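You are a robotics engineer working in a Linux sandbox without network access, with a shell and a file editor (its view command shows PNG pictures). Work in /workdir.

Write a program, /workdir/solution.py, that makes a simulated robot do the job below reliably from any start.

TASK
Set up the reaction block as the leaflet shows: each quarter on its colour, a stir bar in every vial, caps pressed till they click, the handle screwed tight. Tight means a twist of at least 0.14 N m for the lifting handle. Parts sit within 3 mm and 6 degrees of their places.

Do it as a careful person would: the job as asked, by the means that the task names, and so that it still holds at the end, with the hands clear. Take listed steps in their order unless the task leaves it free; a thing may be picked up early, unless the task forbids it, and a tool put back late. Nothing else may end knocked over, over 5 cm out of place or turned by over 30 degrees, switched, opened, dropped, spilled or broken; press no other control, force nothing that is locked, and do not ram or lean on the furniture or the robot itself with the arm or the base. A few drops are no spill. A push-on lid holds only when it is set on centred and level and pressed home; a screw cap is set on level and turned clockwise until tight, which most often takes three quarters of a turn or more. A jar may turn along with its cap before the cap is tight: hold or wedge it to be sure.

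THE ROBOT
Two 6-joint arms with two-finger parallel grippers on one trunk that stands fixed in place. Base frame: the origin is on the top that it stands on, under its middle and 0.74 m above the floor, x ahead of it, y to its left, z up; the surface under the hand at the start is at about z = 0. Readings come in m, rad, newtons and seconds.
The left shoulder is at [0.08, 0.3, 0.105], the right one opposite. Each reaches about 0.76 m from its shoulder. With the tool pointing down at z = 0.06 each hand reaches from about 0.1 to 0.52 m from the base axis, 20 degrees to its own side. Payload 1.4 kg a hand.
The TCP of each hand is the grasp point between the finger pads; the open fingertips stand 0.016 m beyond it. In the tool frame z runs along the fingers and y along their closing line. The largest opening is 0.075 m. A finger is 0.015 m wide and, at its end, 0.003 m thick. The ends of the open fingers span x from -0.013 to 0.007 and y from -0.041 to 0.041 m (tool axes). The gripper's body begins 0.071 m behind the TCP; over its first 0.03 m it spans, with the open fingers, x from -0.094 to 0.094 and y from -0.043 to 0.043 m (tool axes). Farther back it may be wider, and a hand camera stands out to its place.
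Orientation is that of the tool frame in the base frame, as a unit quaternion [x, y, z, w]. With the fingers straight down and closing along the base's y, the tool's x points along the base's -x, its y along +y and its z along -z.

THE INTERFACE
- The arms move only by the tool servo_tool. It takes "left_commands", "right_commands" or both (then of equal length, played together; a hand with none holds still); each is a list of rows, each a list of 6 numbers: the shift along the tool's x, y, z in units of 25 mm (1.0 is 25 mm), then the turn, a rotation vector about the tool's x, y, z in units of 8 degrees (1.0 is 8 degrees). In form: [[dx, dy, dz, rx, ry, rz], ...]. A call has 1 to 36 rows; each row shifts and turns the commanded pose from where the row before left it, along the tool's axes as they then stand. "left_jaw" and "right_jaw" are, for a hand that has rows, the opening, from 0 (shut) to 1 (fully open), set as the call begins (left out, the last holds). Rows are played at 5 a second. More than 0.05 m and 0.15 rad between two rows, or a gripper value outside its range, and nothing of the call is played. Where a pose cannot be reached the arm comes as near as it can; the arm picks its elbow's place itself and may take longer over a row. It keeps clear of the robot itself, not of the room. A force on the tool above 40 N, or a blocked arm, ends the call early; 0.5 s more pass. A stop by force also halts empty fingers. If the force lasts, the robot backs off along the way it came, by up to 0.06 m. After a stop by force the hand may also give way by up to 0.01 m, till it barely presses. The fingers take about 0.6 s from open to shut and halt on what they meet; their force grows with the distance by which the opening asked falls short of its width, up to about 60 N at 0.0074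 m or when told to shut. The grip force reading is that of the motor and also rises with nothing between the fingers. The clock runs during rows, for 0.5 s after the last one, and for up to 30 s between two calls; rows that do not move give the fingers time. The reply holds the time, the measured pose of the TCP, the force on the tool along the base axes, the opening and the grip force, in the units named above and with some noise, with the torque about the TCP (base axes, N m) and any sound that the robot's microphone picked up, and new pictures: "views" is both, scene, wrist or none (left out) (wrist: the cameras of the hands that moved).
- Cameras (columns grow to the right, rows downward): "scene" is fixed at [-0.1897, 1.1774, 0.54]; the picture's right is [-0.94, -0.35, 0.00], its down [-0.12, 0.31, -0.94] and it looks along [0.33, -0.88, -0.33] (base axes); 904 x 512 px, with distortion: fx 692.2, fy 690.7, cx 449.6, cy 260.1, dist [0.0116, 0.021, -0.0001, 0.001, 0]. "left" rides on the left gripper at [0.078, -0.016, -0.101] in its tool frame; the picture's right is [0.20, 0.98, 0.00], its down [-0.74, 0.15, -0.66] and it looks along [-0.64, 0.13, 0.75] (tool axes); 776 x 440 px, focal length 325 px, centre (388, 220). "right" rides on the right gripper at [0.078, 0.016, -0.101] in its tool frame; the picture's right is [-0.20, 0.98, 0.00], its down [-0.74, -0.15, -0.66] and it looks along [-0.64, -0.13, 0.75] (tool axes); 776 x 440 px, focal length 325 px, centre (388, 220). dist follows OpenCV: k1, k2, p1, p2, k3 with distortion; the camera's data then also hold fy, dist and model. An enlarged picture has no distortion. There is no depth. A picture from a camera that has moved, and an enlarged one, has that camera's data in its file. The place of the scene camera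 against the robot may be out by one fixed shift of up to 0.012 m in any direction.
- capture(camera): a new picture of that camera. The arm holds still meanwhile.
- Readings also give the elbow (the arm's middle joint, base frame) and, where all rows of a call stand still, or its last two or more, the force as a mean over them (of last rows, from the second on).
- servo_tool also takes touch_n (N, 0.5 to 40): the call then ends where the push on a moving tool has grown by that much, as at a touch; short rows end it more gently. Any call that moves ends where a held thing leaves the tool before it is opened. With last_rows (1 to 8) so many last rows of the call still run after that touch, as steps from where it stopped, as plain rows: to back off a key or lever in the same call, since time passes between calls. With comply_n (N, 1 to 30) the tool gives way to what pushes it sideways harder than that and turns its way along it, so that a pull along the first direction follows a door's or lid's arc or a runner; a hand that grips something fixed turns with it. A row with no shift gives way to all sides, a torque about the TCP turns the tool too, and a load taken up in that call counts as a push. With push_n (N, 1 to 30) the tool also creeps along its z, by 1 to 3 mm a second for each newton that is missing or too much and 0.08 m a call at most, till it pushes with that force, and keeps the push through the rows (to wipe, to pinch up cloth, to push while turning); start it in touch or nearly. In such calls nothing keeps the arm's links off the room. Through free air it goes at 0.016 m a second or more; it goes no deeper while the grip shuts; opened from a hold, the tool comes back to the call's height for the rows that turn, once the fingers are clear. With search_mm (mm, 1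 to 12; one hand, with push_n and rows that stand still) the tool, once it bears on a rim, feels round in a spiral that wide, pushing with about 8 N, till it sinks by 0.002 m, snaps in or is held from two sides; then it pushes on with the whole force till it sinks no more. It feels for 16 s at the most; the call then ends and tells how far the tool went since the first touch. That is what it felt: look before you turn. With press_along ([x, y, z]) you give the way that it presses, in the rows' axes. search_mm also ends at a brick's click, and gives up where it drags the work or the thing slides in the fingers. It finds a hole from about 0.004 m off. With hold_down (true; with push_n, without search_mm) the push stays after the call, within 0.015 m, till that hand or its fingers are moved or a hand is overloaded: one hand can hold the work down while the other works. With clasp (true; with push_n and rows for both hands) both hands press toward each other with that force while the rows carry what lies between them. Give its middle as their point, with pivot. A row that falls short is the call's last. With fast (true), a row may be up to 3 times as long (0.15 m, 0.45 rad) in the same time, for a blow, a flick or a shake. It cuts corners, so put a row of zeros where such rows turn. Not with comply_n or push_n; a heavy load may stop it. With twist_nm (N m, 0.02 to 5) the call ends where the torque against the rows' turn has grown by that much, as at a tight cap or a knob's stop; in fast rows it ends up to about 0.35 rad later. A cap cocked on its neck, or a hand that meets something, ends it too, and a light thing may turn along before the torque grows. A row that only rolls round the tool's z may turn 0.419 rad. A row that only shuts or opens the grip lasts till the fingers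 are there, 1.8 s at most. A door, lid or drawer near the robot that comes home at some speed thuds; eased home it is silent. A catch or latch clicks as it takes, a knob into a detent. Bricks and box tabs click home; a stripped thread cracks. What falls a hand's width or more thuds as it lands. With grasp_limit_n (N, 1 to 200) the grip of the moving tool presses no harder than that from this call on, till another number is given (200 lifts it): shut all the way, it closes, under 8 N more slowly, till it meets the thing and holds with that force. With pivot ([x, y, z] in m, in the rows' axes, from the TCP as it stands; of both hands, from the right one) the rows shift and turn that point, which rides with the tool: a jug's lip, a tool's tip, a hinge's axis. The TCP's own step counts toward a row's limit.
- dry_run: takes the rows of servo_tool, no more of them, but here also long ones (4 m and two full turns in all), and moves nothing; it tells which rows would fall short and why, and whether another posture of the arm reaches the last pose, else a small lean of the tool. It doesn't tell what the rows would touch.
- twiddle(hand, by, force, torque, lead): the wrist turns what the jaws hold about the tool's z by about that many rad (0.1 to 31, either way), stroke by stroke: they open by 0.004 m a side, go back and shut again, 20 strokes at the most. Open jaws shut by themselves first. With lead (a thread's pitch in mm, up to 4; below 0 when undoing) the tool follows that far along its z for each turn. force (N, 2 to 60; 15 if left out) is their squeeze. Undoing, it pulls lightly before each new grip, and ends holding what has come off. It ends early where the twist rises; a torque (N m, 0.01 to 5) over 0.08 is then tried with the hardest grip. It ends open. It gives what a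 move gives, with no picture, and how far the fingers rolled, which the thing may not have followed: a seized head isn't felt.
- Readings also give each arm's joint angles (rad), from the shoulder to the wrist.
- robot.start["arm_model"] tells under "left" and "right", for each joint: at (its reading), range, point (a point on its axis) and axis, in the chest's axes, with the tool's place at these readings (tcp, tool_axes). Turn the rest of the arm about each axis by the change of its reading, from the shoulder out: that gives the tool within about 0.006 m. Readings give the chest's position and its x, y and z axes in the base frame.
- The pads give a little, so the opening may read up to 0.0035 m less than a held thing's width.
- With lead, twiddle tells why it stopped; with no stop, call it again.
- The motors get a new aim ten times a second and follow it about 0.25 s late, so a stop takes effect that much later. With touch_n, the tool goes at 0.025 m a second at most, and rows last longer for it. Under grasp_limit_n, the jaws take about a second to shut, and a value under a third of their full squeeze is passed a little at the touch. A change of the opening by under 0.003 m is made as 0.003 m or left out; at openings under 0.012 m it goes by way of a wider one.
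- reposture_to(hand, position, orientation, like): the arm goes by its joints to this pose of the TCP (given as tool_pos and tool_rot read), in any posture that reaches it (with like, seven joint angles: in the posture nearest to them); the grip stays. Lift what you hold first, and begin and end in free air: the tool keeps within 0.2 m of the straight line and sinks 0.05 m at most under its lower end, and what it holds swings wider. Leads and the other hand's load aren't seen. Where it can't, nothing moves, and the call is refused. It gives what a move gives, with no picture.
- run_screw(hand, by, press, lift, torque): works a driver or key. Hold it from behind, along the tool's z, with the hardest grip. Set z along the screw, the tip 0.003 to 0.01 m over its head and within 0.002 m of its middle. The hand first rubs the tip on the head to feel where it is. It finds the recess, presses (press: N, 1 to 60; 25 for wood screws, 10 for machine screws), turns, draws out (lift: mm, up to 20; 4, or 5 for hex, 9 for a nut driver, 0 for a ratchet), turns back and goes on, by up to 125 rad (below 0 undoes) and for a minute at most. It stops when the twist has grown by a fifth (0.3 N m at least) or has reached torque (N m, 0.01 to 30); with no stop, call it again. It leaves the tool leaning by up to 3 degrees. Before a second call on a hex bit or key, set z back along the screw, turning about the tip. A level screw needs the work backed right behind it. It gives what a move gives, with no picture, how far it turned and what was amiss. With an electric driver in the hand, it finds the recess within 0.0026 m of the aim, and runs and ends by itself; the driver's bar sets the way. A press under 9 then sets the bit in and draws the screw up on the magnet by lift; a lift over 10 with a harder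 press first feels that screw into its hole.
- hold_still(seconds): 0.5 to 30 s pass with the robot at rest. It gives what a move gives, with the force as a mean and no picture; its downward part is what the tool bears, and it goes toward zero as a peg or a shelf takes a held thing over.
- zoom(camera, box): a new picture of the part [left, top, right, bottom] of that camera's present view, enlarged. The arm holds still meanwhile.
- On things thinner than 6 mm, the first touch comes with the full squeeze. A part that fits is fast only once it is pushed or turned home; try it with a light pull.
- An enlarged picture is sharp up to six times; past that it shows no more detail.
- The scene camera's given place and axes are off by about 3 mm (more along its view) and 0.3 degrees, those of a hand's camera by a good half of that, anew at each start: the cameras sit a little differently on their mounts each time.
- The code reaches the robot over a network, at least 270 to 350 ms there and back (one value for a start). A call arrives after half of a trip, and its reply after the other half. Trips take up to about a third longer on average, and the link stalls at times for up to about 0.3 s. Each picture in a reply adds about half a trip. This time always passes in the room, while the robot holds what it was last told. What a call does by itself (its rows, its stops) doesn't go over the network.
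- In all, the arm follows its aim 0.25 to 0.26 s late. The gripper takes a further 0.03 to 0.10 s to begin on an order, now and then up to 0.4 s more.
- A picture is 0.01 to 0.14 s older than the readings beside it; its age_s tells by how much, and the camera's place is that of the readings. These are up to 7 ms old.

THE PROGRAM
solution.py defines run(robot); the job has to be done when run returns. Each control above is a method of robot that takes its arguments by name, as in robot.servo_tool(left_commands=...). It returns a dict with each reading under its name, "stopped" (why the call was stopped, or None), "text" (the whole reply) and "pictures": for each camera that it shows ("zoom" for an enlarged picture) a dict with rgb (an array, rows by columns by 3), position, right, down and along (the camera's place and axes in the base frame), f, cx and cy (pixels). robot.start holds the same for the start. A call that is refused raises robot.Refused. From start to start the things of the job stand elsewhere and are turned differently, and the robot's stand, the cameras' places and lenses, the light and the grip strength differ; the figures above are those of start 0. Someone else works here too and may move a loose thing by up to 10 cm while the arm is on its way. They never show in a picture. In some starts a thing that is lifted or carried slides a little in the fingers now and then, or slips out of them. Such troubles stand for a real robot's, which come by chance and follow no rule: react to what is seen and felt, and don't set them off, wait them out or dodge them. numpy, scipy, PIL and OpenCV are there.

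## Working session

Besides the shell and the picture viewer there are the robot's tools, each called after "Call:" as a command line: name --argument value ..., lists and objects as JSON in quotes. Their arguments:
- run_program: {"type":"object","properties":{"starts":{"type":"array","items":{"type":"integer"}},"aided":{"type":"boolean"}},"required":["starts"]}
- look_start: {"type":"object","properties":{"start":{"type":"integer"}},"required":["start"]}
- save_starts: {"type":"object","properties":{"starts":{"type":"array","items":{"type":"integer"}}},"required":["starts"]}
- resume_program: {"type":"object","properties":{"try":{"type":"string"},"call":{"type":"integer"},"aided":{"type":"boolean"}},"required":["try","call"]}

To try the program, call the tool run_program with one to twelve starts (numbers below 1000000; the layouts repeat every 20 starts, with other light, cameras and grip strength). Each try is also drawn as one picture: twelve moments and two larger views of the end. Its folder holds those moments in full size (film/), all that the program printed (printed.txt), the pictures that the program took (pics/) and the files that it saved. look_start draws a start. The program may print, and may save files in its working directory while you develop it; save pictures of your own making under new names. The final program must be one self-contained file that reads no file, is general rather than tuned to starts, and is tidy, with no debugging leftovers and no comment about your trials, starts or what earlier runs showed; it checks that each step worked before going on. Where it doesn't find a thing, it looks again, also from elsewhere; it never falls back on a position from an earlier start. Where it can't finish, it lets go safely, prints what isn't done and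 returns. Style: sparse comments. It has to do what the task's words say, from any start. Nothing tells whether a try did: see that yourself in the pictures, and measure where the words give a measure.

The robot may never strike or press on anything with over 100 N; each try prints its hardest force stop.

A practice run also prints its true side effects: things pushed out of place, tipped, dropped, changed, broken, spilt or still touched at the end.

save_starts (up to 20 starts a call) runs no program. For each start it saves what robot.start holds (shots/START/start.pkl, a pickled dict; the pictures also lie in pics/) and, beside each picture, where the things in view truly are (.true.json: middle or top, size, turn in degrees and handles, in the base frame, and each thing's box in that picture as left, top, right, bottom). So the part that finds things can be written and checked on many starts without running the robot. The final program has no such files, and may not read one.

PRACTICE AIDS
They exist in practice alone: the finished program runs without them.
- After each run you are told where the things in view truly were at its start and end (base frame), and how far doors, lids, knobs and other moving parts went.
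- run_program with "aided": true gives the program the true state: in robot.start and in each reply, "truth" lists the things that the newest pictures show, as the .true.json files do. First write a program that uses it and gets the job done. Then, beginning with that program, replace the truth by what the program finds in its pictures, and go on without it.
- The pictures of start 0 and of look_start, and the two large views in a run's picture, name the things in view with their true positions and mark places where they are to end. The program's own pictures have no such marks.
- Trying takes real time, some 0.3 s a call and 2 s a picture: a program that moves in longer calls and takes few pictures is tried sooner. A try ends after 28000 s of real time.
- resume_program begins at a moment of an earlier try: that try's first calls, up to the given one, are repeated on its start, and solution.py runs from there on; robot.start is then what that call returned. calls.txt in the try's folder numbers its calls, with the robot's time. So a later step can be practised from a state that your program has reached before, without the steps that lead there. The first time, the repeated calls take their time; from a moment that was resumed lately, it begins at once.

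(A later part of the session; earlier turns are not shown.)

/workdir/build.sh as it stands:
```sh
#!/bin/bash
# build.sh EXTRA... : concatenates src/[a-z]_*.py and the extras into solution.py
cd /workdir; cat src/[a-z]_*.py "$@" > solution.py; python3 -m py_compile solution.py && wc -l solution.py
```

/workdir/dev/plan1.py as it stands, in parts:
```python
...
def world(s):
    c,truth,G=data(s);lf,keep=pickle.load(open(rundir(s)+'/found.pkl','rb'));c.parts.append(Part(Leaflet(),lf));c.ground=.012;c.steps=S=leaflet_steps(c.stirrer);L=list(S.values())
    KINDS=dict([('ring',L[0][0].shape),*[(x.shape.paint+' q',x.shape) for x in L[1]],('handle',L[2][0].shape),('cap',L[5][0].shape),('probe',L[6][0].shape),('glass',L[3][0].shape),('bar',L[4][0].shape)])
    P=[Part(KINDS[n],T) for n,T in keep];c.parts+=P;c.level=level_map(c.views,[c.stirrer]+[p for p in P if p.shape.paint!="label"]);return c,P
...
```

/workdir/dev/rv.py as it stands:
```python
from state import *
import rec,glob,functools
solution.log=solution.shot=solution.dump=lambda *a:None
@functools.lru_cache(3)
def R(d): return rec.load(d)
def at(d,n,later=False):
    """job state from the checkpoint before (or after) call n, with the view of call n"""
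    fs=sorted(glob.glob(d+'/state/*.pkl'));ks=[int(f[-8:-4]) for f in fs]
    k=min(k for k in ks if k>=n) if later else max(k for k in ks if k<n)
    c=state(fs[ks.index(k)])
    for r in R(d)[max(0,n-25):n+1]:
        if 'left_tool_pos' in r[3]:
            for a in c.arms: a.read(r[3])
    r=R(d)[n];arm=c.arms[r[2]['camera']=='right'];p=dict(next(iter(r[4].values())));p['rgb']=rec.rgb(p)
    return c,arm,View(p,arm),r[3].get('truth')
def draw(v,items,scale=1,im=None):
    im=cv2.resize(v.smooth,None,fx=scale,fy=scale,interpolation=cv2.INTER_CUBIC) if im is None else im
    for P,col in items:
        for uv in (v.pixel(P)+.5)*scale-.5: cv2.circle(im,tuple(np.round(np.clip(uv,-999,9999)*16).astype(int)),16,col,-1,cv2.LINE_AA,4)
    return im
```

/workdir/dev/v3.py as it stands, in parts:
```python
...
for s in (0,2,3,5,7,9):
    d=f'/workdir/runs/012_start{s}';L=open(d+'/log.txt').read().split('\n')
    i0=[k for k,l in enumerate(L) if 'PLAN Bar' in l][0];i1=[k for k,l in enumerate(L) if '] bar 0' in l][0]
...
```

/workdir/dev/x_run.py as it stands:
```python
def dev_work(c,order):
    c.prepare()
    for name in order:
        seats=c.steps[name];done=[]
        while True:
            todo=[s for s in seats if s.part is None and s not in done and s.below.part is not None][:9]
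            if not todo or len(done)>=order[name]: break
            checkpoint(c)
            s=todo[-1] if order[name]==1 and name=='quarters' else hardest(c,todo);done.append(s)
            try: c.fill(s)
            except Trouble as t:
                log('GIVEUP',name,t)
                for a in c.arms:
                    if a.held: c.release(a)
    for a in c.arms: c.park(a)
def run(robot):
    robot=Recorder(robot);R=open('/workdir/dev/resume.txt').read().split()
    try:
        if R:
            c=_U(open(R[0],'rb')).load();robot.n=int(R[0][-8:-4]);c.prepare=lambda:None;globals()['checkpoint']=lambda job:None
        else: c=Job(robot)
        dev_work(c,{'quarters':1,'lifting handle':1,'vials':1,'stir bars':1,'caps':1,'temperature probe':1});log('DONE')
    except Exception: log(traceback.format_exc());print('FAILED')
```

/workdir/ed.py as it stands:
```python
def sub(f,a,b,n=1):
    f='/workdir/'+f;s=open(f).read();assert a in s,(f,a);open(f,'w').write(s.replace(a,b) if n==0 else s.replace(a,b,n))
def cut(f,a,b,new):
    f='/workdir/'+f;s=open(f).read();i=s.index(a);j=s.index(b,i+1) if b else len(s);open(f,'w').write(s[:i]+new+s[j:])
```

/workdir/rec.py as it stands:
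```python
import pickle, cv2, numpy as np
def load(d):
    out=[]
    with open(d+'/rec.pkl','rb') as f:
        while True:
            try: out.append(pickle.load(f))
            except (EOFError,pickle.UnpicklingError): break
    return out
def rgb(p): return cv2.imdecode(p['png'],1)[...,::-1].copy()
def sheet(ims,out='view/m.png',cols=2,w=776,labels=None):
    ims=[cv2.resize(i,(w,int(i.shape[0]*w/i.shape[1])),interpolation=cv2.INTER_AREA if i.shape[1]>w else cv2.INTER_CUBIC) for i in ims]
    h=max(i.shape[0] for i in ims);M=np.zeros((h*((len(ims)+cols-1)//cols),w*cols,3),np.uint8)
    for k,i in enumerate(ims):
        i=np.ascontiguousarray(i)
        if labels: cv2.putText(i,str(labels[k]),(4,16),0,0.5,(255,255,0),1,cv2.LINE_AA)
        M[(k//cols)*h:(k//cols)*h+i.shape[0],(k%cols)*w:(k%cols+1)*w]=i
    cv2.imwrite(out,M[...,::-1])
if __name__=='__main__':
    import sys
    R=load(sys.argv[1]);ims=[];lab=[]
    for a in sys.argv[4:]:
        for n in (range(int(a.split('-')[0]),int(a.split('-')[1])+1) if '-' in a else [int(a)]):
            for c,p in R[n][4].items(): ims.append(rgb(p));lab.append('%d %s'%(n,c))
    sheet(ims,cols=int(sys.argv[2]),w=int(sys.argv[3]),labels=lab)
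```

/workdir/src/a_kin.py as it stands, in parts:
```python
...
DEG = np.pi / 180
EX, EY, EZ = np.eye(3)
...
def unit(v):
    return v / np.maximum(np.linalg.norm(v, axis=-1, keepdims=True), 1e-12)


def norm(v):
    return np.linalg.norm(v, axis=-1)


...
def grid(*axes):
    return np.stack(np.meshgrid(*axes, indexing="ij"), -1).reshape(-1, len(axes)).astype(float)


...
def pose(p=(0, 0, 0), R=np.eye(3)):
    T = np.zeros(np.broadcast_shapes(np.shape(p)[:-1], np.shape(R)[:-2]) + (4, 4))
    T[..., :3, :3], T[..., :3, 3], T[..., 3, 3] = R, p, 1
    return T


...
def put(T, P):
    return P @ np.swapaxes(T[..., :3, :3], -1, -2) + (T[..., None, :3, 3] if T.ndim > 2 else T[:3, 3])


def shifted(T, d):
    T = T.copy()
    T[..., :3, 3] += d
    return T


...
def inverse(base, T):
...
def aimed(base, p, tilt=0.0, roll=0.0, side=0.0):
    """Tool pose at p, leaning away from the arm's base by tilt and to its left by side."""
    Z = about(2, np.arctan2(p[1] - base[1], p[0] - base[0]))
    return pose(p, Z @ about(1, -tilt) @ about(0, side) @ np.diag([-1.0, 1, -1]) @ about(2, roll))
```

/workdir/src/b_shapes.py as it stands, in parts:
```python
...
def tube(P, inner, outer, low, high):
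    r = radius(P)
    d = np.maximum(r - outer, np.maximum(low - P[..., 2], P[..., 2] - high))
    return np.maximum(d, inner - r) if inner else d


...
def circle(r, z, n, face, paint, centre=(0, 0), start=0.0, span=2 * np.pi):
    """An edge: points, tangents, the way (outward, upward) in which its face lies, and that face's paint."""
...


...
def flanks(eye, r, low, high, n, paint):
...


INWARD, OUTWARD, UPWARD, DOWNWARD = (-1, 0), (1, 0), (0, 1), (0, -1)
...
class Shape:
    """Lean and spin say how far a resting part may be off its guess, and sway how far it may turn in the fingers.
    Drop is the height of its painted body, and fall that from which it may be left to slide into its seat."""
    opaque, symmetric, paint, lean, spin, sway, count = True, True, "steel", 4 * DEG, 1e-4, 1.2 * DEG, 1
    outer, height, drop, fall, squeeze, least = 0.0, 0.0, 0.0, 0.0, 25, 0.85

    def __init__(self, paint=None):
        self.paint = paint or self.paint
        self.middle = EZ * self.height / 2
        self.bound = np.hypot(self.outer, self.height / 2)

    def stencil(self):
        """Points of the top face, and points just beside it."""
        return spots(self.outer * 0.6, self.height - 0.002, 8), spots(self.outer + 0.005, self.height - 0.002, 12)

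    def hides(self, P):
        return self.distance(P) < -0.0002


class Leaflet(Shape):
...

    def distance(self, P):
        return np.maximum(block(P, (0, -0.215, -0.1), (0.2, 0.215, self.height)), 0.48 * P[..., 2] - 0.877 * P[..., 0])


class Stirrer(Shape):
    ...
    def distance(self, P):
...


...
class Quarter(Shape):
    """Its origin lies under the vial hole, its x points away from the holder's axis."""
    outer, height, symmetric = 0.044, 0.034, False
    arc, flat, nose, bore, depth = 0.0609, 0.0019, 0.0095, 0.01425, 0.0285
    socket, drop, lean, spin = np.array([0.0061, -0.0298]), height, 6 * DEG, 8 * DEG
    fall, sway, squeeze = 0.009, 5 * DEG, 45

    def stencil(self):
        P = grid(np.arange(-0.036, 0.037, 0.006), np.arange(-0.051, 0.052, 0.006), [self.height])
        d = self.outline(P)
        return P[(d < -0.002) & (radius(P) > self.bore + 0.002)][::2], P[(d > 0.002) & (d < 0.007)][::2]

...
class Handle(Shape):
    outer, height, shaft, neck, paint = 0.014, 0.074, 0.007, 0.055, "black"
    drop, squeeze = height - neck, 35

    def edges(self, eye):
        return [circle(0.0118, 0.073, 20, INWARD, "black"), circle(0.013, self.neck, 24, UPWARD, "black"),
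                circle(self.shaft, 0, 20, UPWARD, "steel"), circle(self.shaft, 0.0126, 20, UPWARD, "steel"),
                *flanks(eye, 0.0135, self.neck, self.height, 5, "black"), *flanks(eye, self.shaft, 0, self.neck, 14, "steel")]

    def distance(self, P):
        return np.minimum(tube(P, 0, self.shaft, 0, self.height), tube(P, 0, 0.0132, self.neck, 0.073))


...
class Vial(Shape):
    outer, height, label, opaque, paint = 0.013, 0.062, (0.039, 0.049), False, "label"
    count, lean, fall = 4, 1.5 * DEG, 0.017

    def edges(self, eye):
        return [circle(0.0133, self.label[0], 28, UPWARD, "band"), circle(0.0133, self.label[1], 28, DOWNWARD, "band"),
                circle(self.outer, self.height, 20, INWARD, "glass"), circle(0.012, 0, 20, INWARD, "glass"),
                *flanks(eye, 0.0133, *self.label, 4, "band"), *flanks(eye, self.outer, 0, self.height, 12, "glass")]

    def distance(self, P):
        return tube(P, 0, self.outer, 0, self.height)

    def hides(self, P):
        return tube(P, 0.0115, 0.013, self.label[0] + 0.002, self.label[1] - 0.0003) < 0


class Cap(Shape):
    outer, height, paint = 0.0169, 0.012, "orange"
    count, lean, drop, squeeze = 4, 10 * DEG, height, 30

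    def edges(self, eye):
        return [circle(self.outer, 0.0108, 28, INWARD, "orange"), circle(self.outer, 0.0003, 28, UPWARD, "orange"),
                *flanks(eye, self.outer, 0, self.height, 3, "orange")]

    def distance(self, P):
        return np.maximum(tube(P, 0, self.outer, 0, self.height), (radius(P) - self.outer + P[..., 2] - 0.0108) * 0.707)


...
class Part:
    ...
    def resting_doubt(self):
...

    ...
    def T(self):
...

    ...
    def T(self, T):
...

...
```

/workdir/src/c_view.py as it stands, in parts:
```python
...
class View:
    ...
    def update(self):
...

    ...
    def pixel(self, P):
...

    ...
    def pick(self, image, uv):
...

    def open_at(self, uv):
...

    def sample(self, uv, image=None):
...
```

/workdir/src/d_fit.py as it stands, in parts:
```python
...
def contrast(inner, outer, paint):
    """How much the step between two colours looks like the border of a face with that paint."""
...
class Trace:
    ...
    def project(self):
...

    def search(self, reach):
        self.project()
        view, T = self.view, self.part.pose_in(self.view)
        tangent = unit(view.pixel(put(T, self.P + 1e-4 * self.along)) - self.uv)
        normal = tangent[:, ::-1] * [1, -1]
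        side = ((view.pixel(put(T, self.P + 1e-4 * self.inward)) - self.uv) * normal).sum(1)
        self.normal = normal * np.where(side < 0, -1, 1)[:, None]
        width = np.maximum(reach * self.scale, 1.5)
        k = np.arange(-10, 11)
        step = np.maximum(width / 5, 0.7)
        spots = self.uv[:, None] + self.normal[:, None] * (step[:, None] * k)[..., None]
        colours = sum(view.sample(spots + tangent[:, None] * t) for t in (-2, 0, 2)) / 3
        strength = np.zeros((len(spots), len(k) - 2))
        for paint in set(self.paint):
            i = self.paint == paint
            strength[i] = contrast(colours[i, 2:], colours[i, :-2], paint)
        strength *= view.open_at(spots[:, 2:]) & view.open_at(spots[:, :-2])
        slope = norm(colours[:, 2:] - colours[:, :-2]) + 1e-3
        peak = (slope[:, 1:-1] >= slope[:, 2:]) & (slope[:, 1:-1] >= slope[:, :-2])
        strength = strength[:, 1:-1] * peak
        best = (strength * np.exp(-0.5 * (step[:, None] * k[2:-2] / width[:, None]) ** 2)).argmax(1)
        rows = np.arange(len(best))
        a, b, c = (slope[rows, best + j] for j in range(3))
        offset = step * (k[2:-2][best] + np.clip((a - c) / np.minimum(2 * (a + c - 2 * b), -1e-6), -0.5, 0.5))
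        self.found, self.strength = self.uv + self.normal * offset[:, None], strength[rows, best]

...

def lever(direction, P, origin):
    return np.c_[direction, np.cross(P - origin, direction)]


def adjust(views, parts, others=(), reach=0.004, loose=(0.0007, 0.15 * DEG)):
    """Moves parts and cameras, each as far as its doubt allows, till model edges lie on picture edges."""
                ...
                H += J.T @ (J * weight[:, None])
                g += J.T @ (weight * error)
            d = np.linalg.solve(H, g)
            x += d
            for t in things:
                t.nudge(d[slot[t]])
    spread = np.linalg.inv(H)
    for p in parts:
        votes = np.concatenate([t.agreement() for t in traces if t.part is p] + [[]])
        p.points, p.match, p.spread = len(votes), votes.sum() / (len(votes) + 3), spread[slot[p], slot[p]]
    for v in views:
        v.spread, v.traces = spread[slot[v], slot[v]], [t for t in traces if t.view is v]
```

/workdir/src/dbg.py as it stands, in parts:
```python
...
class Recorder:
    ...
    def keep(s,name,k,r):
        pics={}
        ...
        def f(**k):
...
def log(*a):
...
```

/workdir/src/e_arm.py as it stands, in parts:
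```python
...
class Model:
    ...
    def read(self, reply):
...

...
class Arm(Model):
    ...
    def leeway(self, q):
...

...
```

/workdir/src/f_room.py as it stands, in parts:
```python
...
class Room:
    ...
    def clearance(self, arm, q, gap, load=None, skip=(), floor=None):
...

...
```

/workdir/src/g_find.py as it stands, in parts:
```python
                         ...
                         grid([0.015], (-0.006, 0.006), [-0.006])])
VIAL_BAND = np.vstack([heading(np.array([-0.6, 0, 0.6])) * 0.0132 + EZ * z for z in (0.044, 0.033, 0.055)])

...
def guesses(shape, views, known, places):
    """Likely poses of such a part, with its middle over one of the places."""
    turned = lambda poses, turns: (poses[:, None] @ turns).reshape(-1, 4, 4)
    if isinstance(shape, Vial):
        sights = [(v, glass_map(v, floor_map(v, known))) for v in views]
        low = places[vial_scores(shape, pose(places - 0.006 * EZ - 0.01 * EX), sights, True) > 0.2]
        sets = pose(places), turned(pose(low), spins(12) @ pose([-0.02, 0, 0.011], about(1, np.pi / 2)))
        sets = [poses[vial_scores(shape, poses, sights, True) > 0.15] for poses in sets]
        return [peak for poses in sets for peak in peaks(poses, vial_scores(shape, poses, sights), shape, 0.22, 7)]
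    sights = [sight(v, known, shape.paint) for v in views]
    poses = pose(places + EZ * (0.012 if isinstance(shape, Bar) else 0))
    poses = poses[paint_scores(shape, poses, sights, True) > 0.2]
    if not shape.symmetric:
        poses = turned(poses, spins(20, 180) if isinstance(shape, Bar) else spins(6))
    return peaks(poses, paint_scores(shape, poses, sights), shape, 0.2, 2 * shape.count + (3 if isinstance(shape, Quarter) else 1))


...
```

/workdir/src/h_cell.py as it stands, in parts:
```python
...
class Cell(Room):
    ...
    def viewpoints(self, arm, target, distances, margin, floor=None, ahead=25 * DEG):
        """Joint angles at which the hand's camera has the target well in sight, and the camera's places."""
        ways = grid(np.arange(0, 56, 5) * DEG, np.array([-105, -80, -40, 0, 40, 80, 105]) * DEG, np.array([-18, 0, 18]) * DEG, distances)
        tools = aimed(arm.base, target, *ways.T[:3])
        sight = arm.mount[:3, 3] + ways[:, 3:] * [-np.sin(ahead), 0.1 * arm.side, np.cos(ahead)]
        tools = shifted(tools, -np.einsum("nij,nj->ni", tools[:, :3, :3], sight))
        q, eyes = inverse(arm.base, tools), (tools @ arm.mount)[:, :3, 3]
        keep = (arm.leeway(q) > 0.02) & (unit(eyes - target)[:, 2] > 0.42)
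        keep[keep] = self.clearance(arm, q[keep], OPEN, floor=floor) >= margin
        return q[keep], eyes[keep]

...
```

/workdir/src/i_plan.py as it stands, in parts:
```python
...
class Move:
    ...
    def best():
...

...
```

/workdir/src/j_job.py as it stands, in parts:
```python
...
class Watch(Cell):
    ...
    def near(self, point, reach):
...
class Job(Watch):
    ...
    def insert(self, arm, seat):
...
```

View /workdir/view/m.png

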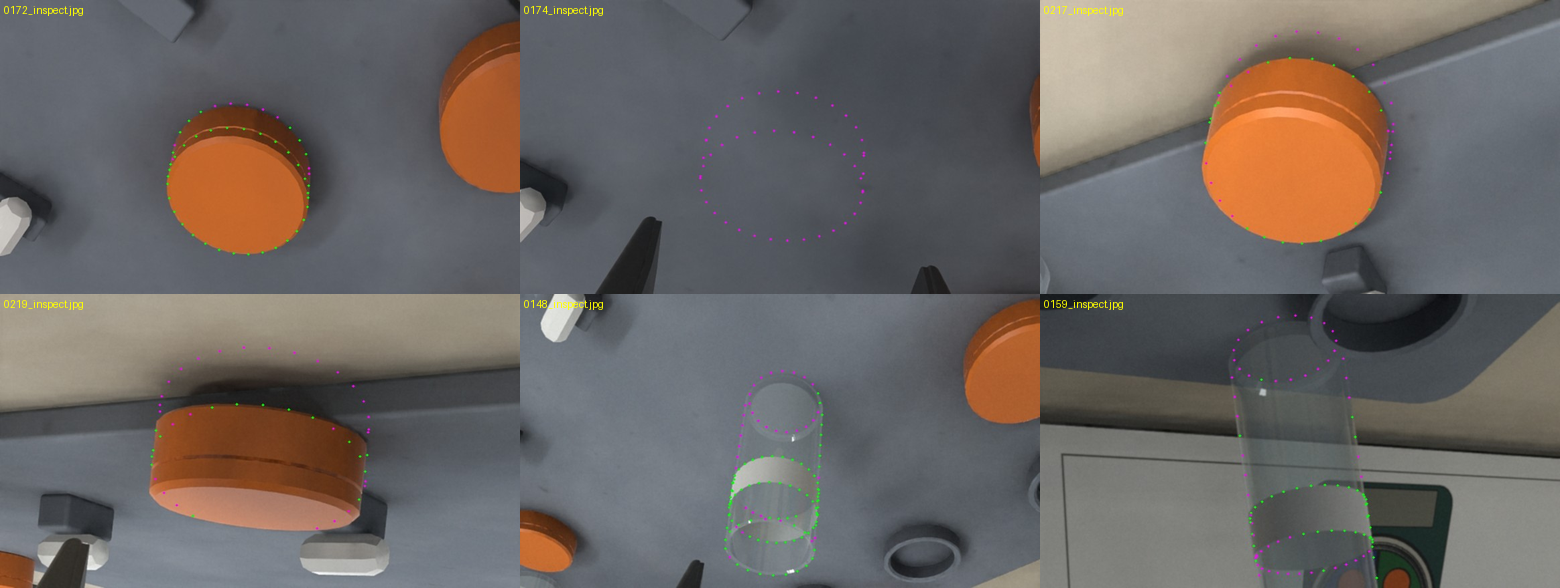

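```bash
cd /workdir && cat ed.py && cp -r src old/src_012 && cat > /tmp/e1.py <<'E'
import sys; sys.path.insert(0,'/workdir')
from ed import *
B='src/b_shapes.py'
sub(B,"0.0609, 0.0019, 0.0095, 0.01425, 0.0285","0.0609, 0.0019, 0.0095, 0.0142, 0.029")
sub(B,'''    Drop is the height of its painted body, and fall that from which it may be left to slide into its seat."""''',
'''    Drop is the height of its painted body, fall that from which it may be left to slide into its seat, and play its room there."""''')
sub(B,"    outer, height, drop, fall, squeeze, least = 0.0, 0.0, 0.0, 0.0, 25, 0.85","    outer, height, drop, fall, play, squeeze, least = 0.0, 0.0, 0.0, 0.0, 0.001, 25, 0.85")
sub(B,'''0.014, 0.074, 0.007, 0.055, "black"
    drop, squeeze = height - neck, 35''','''0.014, 0.074, 0.007, 0.0566, "black"
    drop, play, squeeze = height - neck, 0.0002, 35''')
sub(B,'''[circle(0.0118, 0.073, 20, INWARD, "black"), circle(0.013, self.neck, 24, UPWARD, "black"),
                circle(self.shaft, 0, 20, UPWARD, "steel"), circle(self.shaft, 0.0126, 20, UPWARD, "steel"),
                *flanks(eye, 0.0135, self.neck, self.height, 5, "black")''','''[circle(0.0118, self.height, 20, INWARD, "black"), circle(0.0134, self.neck, 24, UPWARD, "black"),
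                circle(self.shaft, 0, 20, UPWARD, "steel"), circle(self.shaft, 0.0135, 20, UPWARD, "steel"),
                *flanks(eye, 0.0137, self.neck, 0.071, 5, "black")''')
sub(B,"tube(P, 0, self.shaft, 0, self.height), tube(P, 0, 0.0132, self.neck, 0.073))","tube(P, 0, self.shaft, 0, 0.07), tube(P, 0, 0.0134, self.neck, self.height))")
sub(B,'0.013, 0.062, (0.039, 0.049), False','0.0137, 0.0617, (0.0378, 0.0478), False')
cut(B,'''        return [circle(0.0133, self.label[0]''','''    def distance(self, P):
        return tube(P, 0, self.outer, 0, self.height)

    def hides''','''        return [circle(0.0139, self.label[0], 28, UPWARD, "band"), circle(0.0139, self.label[1], 28, DOWNWARD, "band"),
                circle(self.outer, self.height, 24, INWARD, "glass"), circle(0.0126, 0.001, 20, INWARD, "glass"),
                *flanks(eye, 0.0139, *self.label, 4, "band"), *flanks(eye, self.outer, 0, self.height, 12, "glass")]

''')
sub(B,"tube(P, 0.0115, 0.013, self.label[0]","tube(P, 0.0121, 0.0136, self.label[0]")
sub(B,"count, lean, drop, squeeze = 4, 10 * DEG, height, 30","count, lean, drop, play, squeeze = 4, 8 * DEG, height, 0.0005, 35")
G='src/g_find.py'
sub(G,"* 0.0132 + EZ * z for z in (0.044, 0.033, 0.055)","* 0.0138 + EZ * z for z in (0.043, 0.032, 0.054)")
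sub(G,"[-0.02, 0, 0.011]","[-0.02, 0, 0.012]")
D='src/d_fit.py'
sub(D,'''    def search(self, reach):
        self.project()
''','''    def orient(self):
        self.project()
''')
sub(D,'''        tangent = unit(view.pixel(put(T, self.P + 1e-4 * self.along)) - self.uv)
        normal = tangent[:, ::-1] * [1, -1]
''','''        self.tangent = unit(view.pixel(put(T, self.P + 1e-4 * self.along)) - self.uv)
        normal = self.tangent[:, ::-1] * [1, -1]
''')
cut(D,'''        width = np.maximum(reach * self.scale, 1.5)''','''        slope = norm(colours[:, 2:]''','''
    def border(self, inner, outer):
        """How much each pair of colours looks like the two sides of its edge."""
        strength = np.zeros(inner.shape[:-1])
        for paint in set(self.paint):
            i = self.paint == paint
            strength[i] = contrast(inner[i], outer[i], paint)
        return strength

    def votes(self, shifts):
        """How well the whole outline fits after each of these shifts in the picture."""
        self.orient()
        sides = [self.uv[:, None] + shifts + (self.normal * self.scale[:, None] * d)[:, None] for d in (0.001, -0.001)]
        strength = self.border(*(np.float32(self.view.pick(self.view.smooth, uv)) for uv in sides))
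        return (strength * self.view.open_at(sides[0]) * self.view.open_at(sides[1])).mean(0)

    def search(self, reach):
        self.orient()
        view, width = self.view, np.maximum(reach * self.scale, 1.5)
        k = np.arange(-10, 11)
        step = np.maximum(width / 5, 0.7)
        spots = self.uv[:, None] + self.normal[:, None] * (step[:, None] * k)[..., None]
        colours = sum(view.sample(spots + self.tangent[:, None] * t) for t in (-2, 0, 2)) / 3
        strength = self.border(colours[:, 2:], colours[:, :-2]) * view.open_at(spots[:, 2:]) * view.open_at(spots[:, :-2])
''')
sub(D,'''def lever(direction''','''def best_shift(views, part, others, span):
    """The shift of the part, up to span each way, with which its outline as a whole fits the pictures best."""
    shifts, middle = grid(*[np.linspace(-span, span, 21)] * 3), part.middle
    score = -0.06 * (norm(shifts) / span) ** 2
    for trace in (Trace(view, part, others) for view in views):
        if len(trace.P):
            step = span / 12 * trace.view.f / norm(middle - trace.view.eye)
            cells, index = np.unique(np.round((trace.view.pixel(middle + shifts) - trace.view.pixel(middle)) / step), axis=0, return_inverse=True)
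            score += trace.votes(cells * step)[index.ravel()]
    return shifts[score.argmax()]


def agreement(traces):
    """How many points of these traces lie on an edge, as a share, and how many there are."""
    votes = np.concatenate([t.agreement() for t in traces] + [[]])
    return votes.sum() / (len(votes) + 3), len(votes)


def lever(direction''')
sub(D,'''        votes = np.concatenate([t.agreement() for t in traces if t.part is p] + [[]])
        p.points, p.match, p.spread = len(votes), votes.sum() / (len(votes) + 3), spread[slot[p], slot[p]]
''','''        p.match, p.points = agreement(t for t in traces if t.part is p)
''')
E
python3 /tmp/e1.py && sed -n '/^class Vial/,/^class Cap/p' src/b_shapes.py && sed -n '/def orient/,/def misfit/p' src/d_fit.py; grep -n "\.spread" src/*.py
```

```text
def sub(f,a,b,n=1):
    f='/workdir/'+f;s=open(f).read();assert a in s,(f,a);open(f,'w').write(s.replace(a,b) if n==0 else s.replace(a,b,n))
def cut(f,a,b,new):
    f='/workdir/'+f;s=open(f).read();i=s.index(a);j=s.index(b,i+1) if b else len(s);open(f,'w').write(s[:i]+new+s[j:])
class Vial(Shape):
    outer, height, label, opaque, paint = 0.0137, 0.0617, (0.0378, 0.0478), False, "label"
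    count, lean, fall = 4, 1.5 * DEG, 0.017

    def edges(self, eye):
        return [circle(0.0139, self.label[0], 28, UPWARD, "band"), circle(0.0139, self.label[1], 28, DOWNWARD, "band"),
                circle(self.outer, self.height, 24, INWARD, "glass"), circle(0.0126, 0.001, 20, INWARD, "glass"),
                *flanks(eye, 0.0139, *self.label, 4, "band"), *flanks(eye, self.outer, 0, self.height, 12, "glass")]

    def distance(self, P):
        return tube(P, 0, self.outer, 0, self.height)

    def hides(self, P):
        return tube(P, 0.0121, 0.0136, self.label[0] + 0.002, self.label[1] - 0.0003) < 0


class Cap(Shape):
    def orient(self):
        self.project()
        view, T = self.view, self.part.pose_in(self.view)
        self.tangent = unit(view.pixel(put(T, self.P + 1e-4 * self.along)) - self.uv)
        normal = self.tangent[:, ::-1] * [1, -1]
        side = ((view.pixel(put(T, self.P + 1e-4 * self.inward)) - self.uv) * normal).sum(1)
        self.normal = normal * np.where(side < 0, -1, 1)[:, None]

    def border(self, inner, outer):
        """How much each pair of colours looks like the two sides of its edge."""
        strength = np.zeros(inner.shape[:-1])
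        for paint in set(self.paint):
            i = self.paint == paint
            strength[i] = contrast(inner[i], outer[i], paint)
        return strength

    def votes(self, shifts):
        """How well the whole outline fits after each of these shifts in the picture."""
        self.orient()
        sides = [self.uv[:, None] + shifts + (self.normal * self.scale[:, None] * d)[:, None] for d in (0.001, -0.001)]
        strength = self.border(*(np.float32(self.view.pick(self.view.smooth, uv)) for uv in sides))
        return (strength * self.view.open_at(sides[0]) * self.view.open_at(sides[1])).mean(0)

    def search(self, reach):
        self.orient()
        view, width = self.view, np.maximum(reach * self.scale, 1.5)
        k = np.arange(-10, 11)
        step = np.maximum(width / 5, 0.7)
        spots = self.uv[:, None] + self.normal[:, None] * (step[:, None] * k)[..., None]
        colours = sum(view.sample(spots + self.tangent[:, None] * t) for t in (-2, 0, 2)) / 3
        strength = self.border(colours[:, 2:], colours[:, :-2]) * view.open_at(spots[:, 2:]) * view.open_at(spots[:, :-2])
        slope = norm(colours[:, 2:] - colours[:, :-2]) + 1e-3
        peak = (slope[:, 1:-1] >= slope[:, 2:]) & (slope[:, 1:-1] >= slope[:, :-2])
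        strength = strength[:, 1:-1] * peak
        best = (strength * np.exp(-0.5 * (step[:, None] * k[2:-2] / width[:, None]) ** 2)).argmax(1)
        rows = np.arange(len(best))
        a, b, c = (slope[rows, best + j] for j in range(3))
        offset = step * (k[2:-2][best] + np.clip((a - c) / np.minimum(2 * (a + c - 2 * b), -1e-6), -0.5, 0.5))
        self.found, self.strength = self.uv + self.normal * offset[:, None], strength[rows, best]

    def misfit(self):
src/d_fit.py:179:        v.spread, v.traces = spread[slot[v], slot[v]], [t for t in traces if t.view is v]
src/e_arm.py:91:    noise = view.spread * 2 + np.diag(np.repeat([0.0004, 0.08 * DEG], 3) ** 2)
```

```bash
cd /workdir && ./build.sh src/dbg.py dev/x_run.py && cat > dev/i1.py <<'E'
from rv import *
import re,time
rng=np.random.default_rng(0);stat={}
for s in (0,2,3,5,7,9):
    d=f'/workdir/runs/012_start{s}';L=open(d+'/log.txt').read().split('\n');seen=set()
    for l in L:
        if 'PLAN' in l: mid=np.array(re.search(r'(left|right) \[(.*?)\]',l).group(2).split(),float)/1e3
        if '] inspect' not in l: continue
        n=int(l.split()[0][1:])
        if n in seen or (s,n)==(2,174): continue
        seen.add(n);c,arm,v,T=at(d,n);arm.drift=np.zeros(6);v.update()
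        p=min(c.parts[2:],key=lambda p:norm(p.middle-mid));kind=type(p.shape).__name__;others=[o for o in c.near(p.middle,.12) if o is not p]
        T0=p.T.copy()
        def fit(T,new):
            p.T=T;v.update()
            if new: p.T=shifted(T,best_shift([v],p,others,.014))
            p.doubt=p.resting_doubt();adjust([v],[p],others,.0025 if new else .005,(.0006,.12*DEG));return p.T,p.match
        ref=max((fit(T0,k) for k in (0,1)),key=lambda r:r[1]);ref=fit(ref[0],0)
        for new in (0,1):
            t=time.time()
            for k in range(4):
                e=rng.normal(size=3)*[.005,.005,.002];T1,m=fit(shifted(pose(ref[0][:3,3],T0[:3,:3]),e),new)
                lat=norm(np.cross(put(T1,p.shape.middle)-put(ref[0],p.shape.middle),unit(v.eye-T1[:3,3])))
                stat.setdefault((kind,new),[]).append((lat<.001,m,ref[1],norm(put(T1,p.shape.middle)-put(ref[0],p.shape.middle)),(time.time()-t)/(k+1)))
for k in sorted(stat): a=np.array(stat[k]);print(k,len(a),a.mean(0).round(4))
E
cd dev && python3 i1.py
```

```text
2098 solution.py
('Bar', 0) 48 [0.8542 0.5886 0.6407 0.002  0.0137]
('Bar', 1) 48 [0.9792 0.6432 0.6407 0.0014 0.0321]
('Cap', 0) 56 [0.6786 0.7356 0.8722 0.0029 0.0177]
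('Cap', 1) 56 [1.000e+00 8.643e-01 8.722e-01 4.000e-04 4.190e-02]
('Handle', 0) 44 [0.8409 0.6903 0.7559 0.0014 0.0218]
('Handle', 1) 44 [1.000e+00 7.518e-01 7.559e-01 4.000e-04 6.000e-02]
('Probe', 0) 28 [0.5    0.5827 0.7517 0.003  0.0236]
('Probe', 1) 28 [9.286e-01 7.727e-01 7.517e-01 6.000e-04 5.670e-02]
('Quarter', 0) 40 [0.875  0.8192 0.8936 0.0019 0.0268]
('Quarter', 1) 40 [1.000e+00 8.926e-01 8.936e-01 1.000e-04 7.150e-02]
('Vial', 0) 56 [0.6964 0.5453 0.6706 0.0026 0.0257]
('Vial', 1) 56 [9.643e-01 6.672e-01 6.706e-01 5.000e-04 7.340e-02]
```

```bash
cd /workdir && cat dev/plan1.py dev/find1.py dev/data.py; grep -E "cal " runs/012_start3/log.txt | cut -c1-80
```

```text
from data import *
import time
def world(s):
    c,truth,G=data(s);lf,keep=pickle.load(open(rundir(s)+'/found.pkl','rb'));c.parts.append(Part(Leaflet(),lf));c.ground=.012;c.steps=S=leaflet_steps(c.stirrer);L=list(S.values())
    KINDS=dict([('ring',L[0][0].shape),*[(x.shape.paint+' q',x.shape) for x in L[1]],('handle',L[2][0].shape),('cap',L[5][0].shape),('probe',L[6][0].shape),('glass',L[3][0].shape),('bar',L[4][0].shape)])
    P=[Part(KINDS[n],T) for n,T in keep];c.parts+=P;c.level=level_map(c.views,[c.stirrer]+[p for p in P if p.shape.paint!="label"]);return c,P
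if __name__=='__main__':
  for s in map(int,sys.argv[1:]):
    c,P=world(s);out='%2d'%s;t0=time.time()
    for nm,seats in list(c.steps.items())[:int(os.environ.get("N",9))]:
        seats=list(seats);out+=' |'+nm.split()[-1][:2]
        while seats:
            seat=hardest(c,seats);seats.remove(seat);goal=seat.station();cand=[p for p in P if p.shape is seat.shape and not p.seat];out+=' '
            for k in range(4):
                p,m=plan(c,cand,goal);cand=[p]
                if not np.isfinite(m.cost): out+='INF';break
                arm=m.arm;out+=arm.name[0]+('%.1f'%m.cost if k==0 else '')
                park=stance(arm,*PARK);g=m.grip;T=m.source@g.T
                if c.route(arm,inverse(arm.base,shifted(T,m.source[:3,:3]@g.back*HOVER)),g.opening,park) is None: out+='!a'
                D=rate(c,arm,p,m.station,[g])[1][0];c.parts.remove(p);arm.held=p;p.local=inv(g.T)
                if c.route(arm,inverse(arm.base,shifted(D@g.T,m.station.rise*EZ)),g.width,inverse(arm.base,shifted(T,.036*EZ))) is None: out+='!b'
                arm.held=None;c.parts.append(p);p.T=D
                if m.station is goal: break
            p.T=goal.poses[0] if nm!='stir bars' else shifted(goal.poses[0],-.063*EZ);p.seat=seat;seat.part=p
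    print(out,'t%.0f'%(time.time()-t0),flush=True)
from data import *
import time
KINDS=[('ring',Ring()),*[(c+' q',Quarter(c)) for c in QUADRANT],('handle',Handle()),('cap',Cap()),('probe',Probe()),('glass',Vial()),('bar',Bar())]
for s in (map(int,sys.argv[1:]) if sys.argv[1:] else range(20)):
    c,truth,G=data(s)
    t0=time.time();lf=find_leaflet(c.views,c.stirrer)
    out='%2d '%s;known=[c.stirrer]
    c.parts.append(lf);keep=[]
    places=grid(np.arange(.1,.64,.004),np.arange(-.58,.66,.004),[.003]);places=places[c.distance(places[:,None]+EZ*.01,floor=-1)>.005]
    for nm,sh in KINDS:
        g=detect(sh,c.views,known,places);T=[t for t in truth if nm in t['name'] and 'board' not in t['name']]
        out+='|%s '%nm[:3];hit=set()
        for p in g[:sh.count+1]:
            d=[radius(p.middle-t['p']) for t in T]+[9];k=int(np.argmin(d))
            ok=d[k]<.022 and k not in hit and (T[k]['tilt']>45)==(p.T[2,2]<.5)
            if ok: hit.add(k)
            out+=('%.0f/%.0f ' if ok else '(%.0f/%.0f) ')%(100*p.score,100*p.match)
        if len(hit)<len(T): out+='MISS '
        if len(T)<sh.count: out+='?%d '%(sh.count-len(T))
        known+=g[:sh.count];keep+=[(nm,p.T) for p in g[:sh.count]]
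    pickle.dump((lf.T,keep),open(rundir(s)+'/found.pkl','wb'))
    print(out,'t%.0f'%(time.time()-t0),flush=True)
import sys;sys.path.insert(0,'/workdir')
from devlib import *
import os
def rundir(s): return sorted(glob.glob(f'/workdir/runs/0[01][089]_start{s}'))[-1]
def prepare(s):
    d=rundir(s);V,T=views(d,cal=False);arms=[V[2].arm,V[18].arm]
    p=Part(Stirrer(),pickle.load(open(d+'/cal.pkl','rb'))[1],doubts(1e-7,1e-7));S=[]
    for n,v in V.items():
        if n>32 and not(s==15 and n<39) and measure_camera(v,p): S.append(sighting(v,p))
    r=calibrate(arms,p,S);r=calibrate(arms,p,S);print(s,r,[a.params[18:21]*1e3 for a in arms],np.degrees(arms[0].params[21:]))
    pickle.dump(([a.params for a in arms],p.T),open(d+'/cal2.pkl','wb'))
def data(s):
    d=rundir(s);R=load(d)
    class Fake: start=start_of(R)
    c=Cell(Fake);P,T=pickle.load(open(d+'/cal2.pkl','rb'));truth={}
    for a,p in zip(c.arms,P): a.params=p
    c.stirrer=Part(Stirrer(),T,doubts(1e-7,1e-7));c.parts=[c.stirrer]
    for n,name,k,r,pics in R:
        if 'left_tool_pos' in r:
            for a in c.arms: a.read(r)
        for t in r.get('truth',[]): truth[t['name'],tuple(np.round(t['centre'],2)) if 'stirrer' not in t['name'] else 0]=t
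        if name=='capture' and n<=32:
            h=k['camera'];v=View(dict(pics[h],rgb=rgb(pics[h])),c.arms[h=='right']);v.n=n;c.views.append(v)
    truth=list(truth.values());t=[t for t in truth if 'stirrer' in t['name']][0];m=np.array(t['centre'])+0.022*heading(np.radians(t['yaw']+90));m[2]=0
    G=T@inv(pose(m,about(2,np.radians(t['yaw']+90))))
    for t in truth: t['p']=put(G,np.array(t['centre']))
    return c,truth,G
if __name__=='__main__':
    for s in range(20): prepare(s)
[34 65 cpu3] cal left 0.7715 212 0.0919
[36 70 cpu3] cal left 0.803 215 0.9949
[39 81 cpu4] cal left 0.8276 211 2.3639
[41 85 cpu4] cal left 0.83 222 2.5542
[43 94 cpu5] cal left 0.8378 220 2.4493
[46 103 cpu5] cal right 0.8722 209 2.3224
[48 109 cpu5] cal right 0.8968 213 2.111
[50 117 cpu6] cal right 0.9383 216 1.9947
[52 126 cpu7] cal right 0.9284 214 1.9061
[54 134 cpu7] cal right 0.9046 221 1.9572
```

```bash
cd /workdir/dev && cat > steep.py <<'E'
from plan1 import *
for s in (0,1,2,4,5,6,9,13,17):
    c,P=world(s)
    for nm in list(c.steps)[:4]:
        for seat in c.steps[nm]:
            p=[p for p in P if p.shape is seat.shape and not p.seat][0];p.T=seat.T;p.seat=seat;seat.part=p
    out='%2d %s'%(s,c.stirrer.T[:2,3].round(2))
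    for seat in c.steps['vials']:
        target=put(seat.T,.005*EZ);out+=' |'
        for arm in c.arms:
            t=time.time()
            ways=grid(np.arange(-20,41,5)*DEG,np.array([-112,-90,-60,-30,0,30,60,90,112])*DEG,np.array([-30,-22,-14,0,14,22,30])*DEG,(.19,.215,.24,.27),np.array([14,22,30])*DEG)
            tools=aimed(arm.base,target,*ways.T[:3]);sight=arm.mount[:3,3]+ways[:,3:4]*np.c_[-np.sin(ways[:,4]),0*ways[:,4]+.1*arm.side,np.cos(ways[:,4])]
            tools=shifted(tools,-np.einsum("nij,nj->ni",tools[:,:3,:3],sight));q,eyes=inverse(arm.base,tools),(tools@arm.mount)[:,:3,3]
            ang=np.degrees(np.arccos(unit(eyes-target)[:,2]));keep=(arm.leeway(q)>.02)&(ang<25)
            if keep.any(): keep[keep]=c.clearance(arm,q[keep],.03)>=.012
            if keep.any(): k=np.flatnonzero(keep)[ang[keep].argmin()];out+=' %2.0f(%s)'%(ang[k],' '.join('%.0f'%x for x in ways[k]/[DEG,DEG,DEG,.01,DEG]))
            else: out+=' --'
    print(out)
E
python3 steep.py
```

```text
 0 [0.25 0.02] |  1(5 -90 -14 19 14)  3(10 112 14 22 14) |  3(10 -112 -14 19 14)  5(5 -112 -14 19 14) |  6(20 -112 -22 27 30)  3(10 112 14 19 14) |  3(10 -112 -14 22 14)  1(5 90 14 19 14)
 1 [0.35 0.11] |  1(5 -90 -14 19 14) 12(25 112 22 24 22) |  1(5 -90 -14 19 14) 10(25 112 30 27 30) |  2(5 112 22 19 22)  3(10 112 14 19 14) |  3(10 -112 -14 22 14)  4(15 112 22 19 22)
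 2 [0.32 0.13] |  1(5 -90 -14 19 14) 12(25 112 22 24 22) |  1(5 -90 -14 19 14) 10(25 112 22 27 30) |  0(5 112 30 22 30)  4(15 112 22 22 22) |  1(5 -90 -14 22 14)  4(15 112 22 19 22)
 4 [0.35 0.03] |  1(5 -90 -14 19 14)  5(15 112 14 22 14) |  1(0 112 14 19 14)  5(20 112 30 27 30) |  2(5 112 22 19 22)  2(5 -112 -22 19 22) |  3(10 -112 -14 22 14)  3(10 112 14 19 14)
 5 [0.36 0.03] |  3(10 -112 -14 19 14)  5(15 112 14 22 14) |  3(10 -112 -14 19 14)  6(20 112 22 27 30) |  2(5 112 22 19 22)  3(10 112 14 19 14) |  3(10 -112 -14 22 14)  3(10 112 14 19 14)
 6 [0.34 0.08] |  1(5 -90 -14 19 14)  5(15 112 14 22 14) |  3(10 -112 -14 19 14)  6(20 112 22 27 30) |  2(5 112 22 19 22)  3(10 112 14 19 14) |  3(10 -112 -14 22 14)  3(10 112 14 19 14)
 9 [0.35 0.11] |  1(5 -90 -14 19 14) 12(25 112 22 24 22) |  1(5 -90 -14 19 14) 10(25 112 22 27 30) |  2(5 112 22 19 22)  3(10 112 14 19 14) |  3(10 -112 -14 22 14)  4(15 112 22 19 22)
13 [0.33 0.12] |  1(5 -90 -14 19 14) 10(20 112 14 22 14) |  1(5 -90 -14 19 14) 10(25 112 30 27 30) |  2(5 112 22 19 22)  4(15 112 22 22 22) |  4(15 -112 -22 27 30)  4(15 112 22 19 22)
17 [0.3 0. ] |  3(10 -112 -14 19 14)  3(10 112 14 22 14) |  2(5 112 22 19 22)  2(5 -112 -22 22 22) |  2(5 112 22 19 22)  1(5 90 14 22 14) |  3(10 -112 -14 22 14)  1(5 90 14 19 14)
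```

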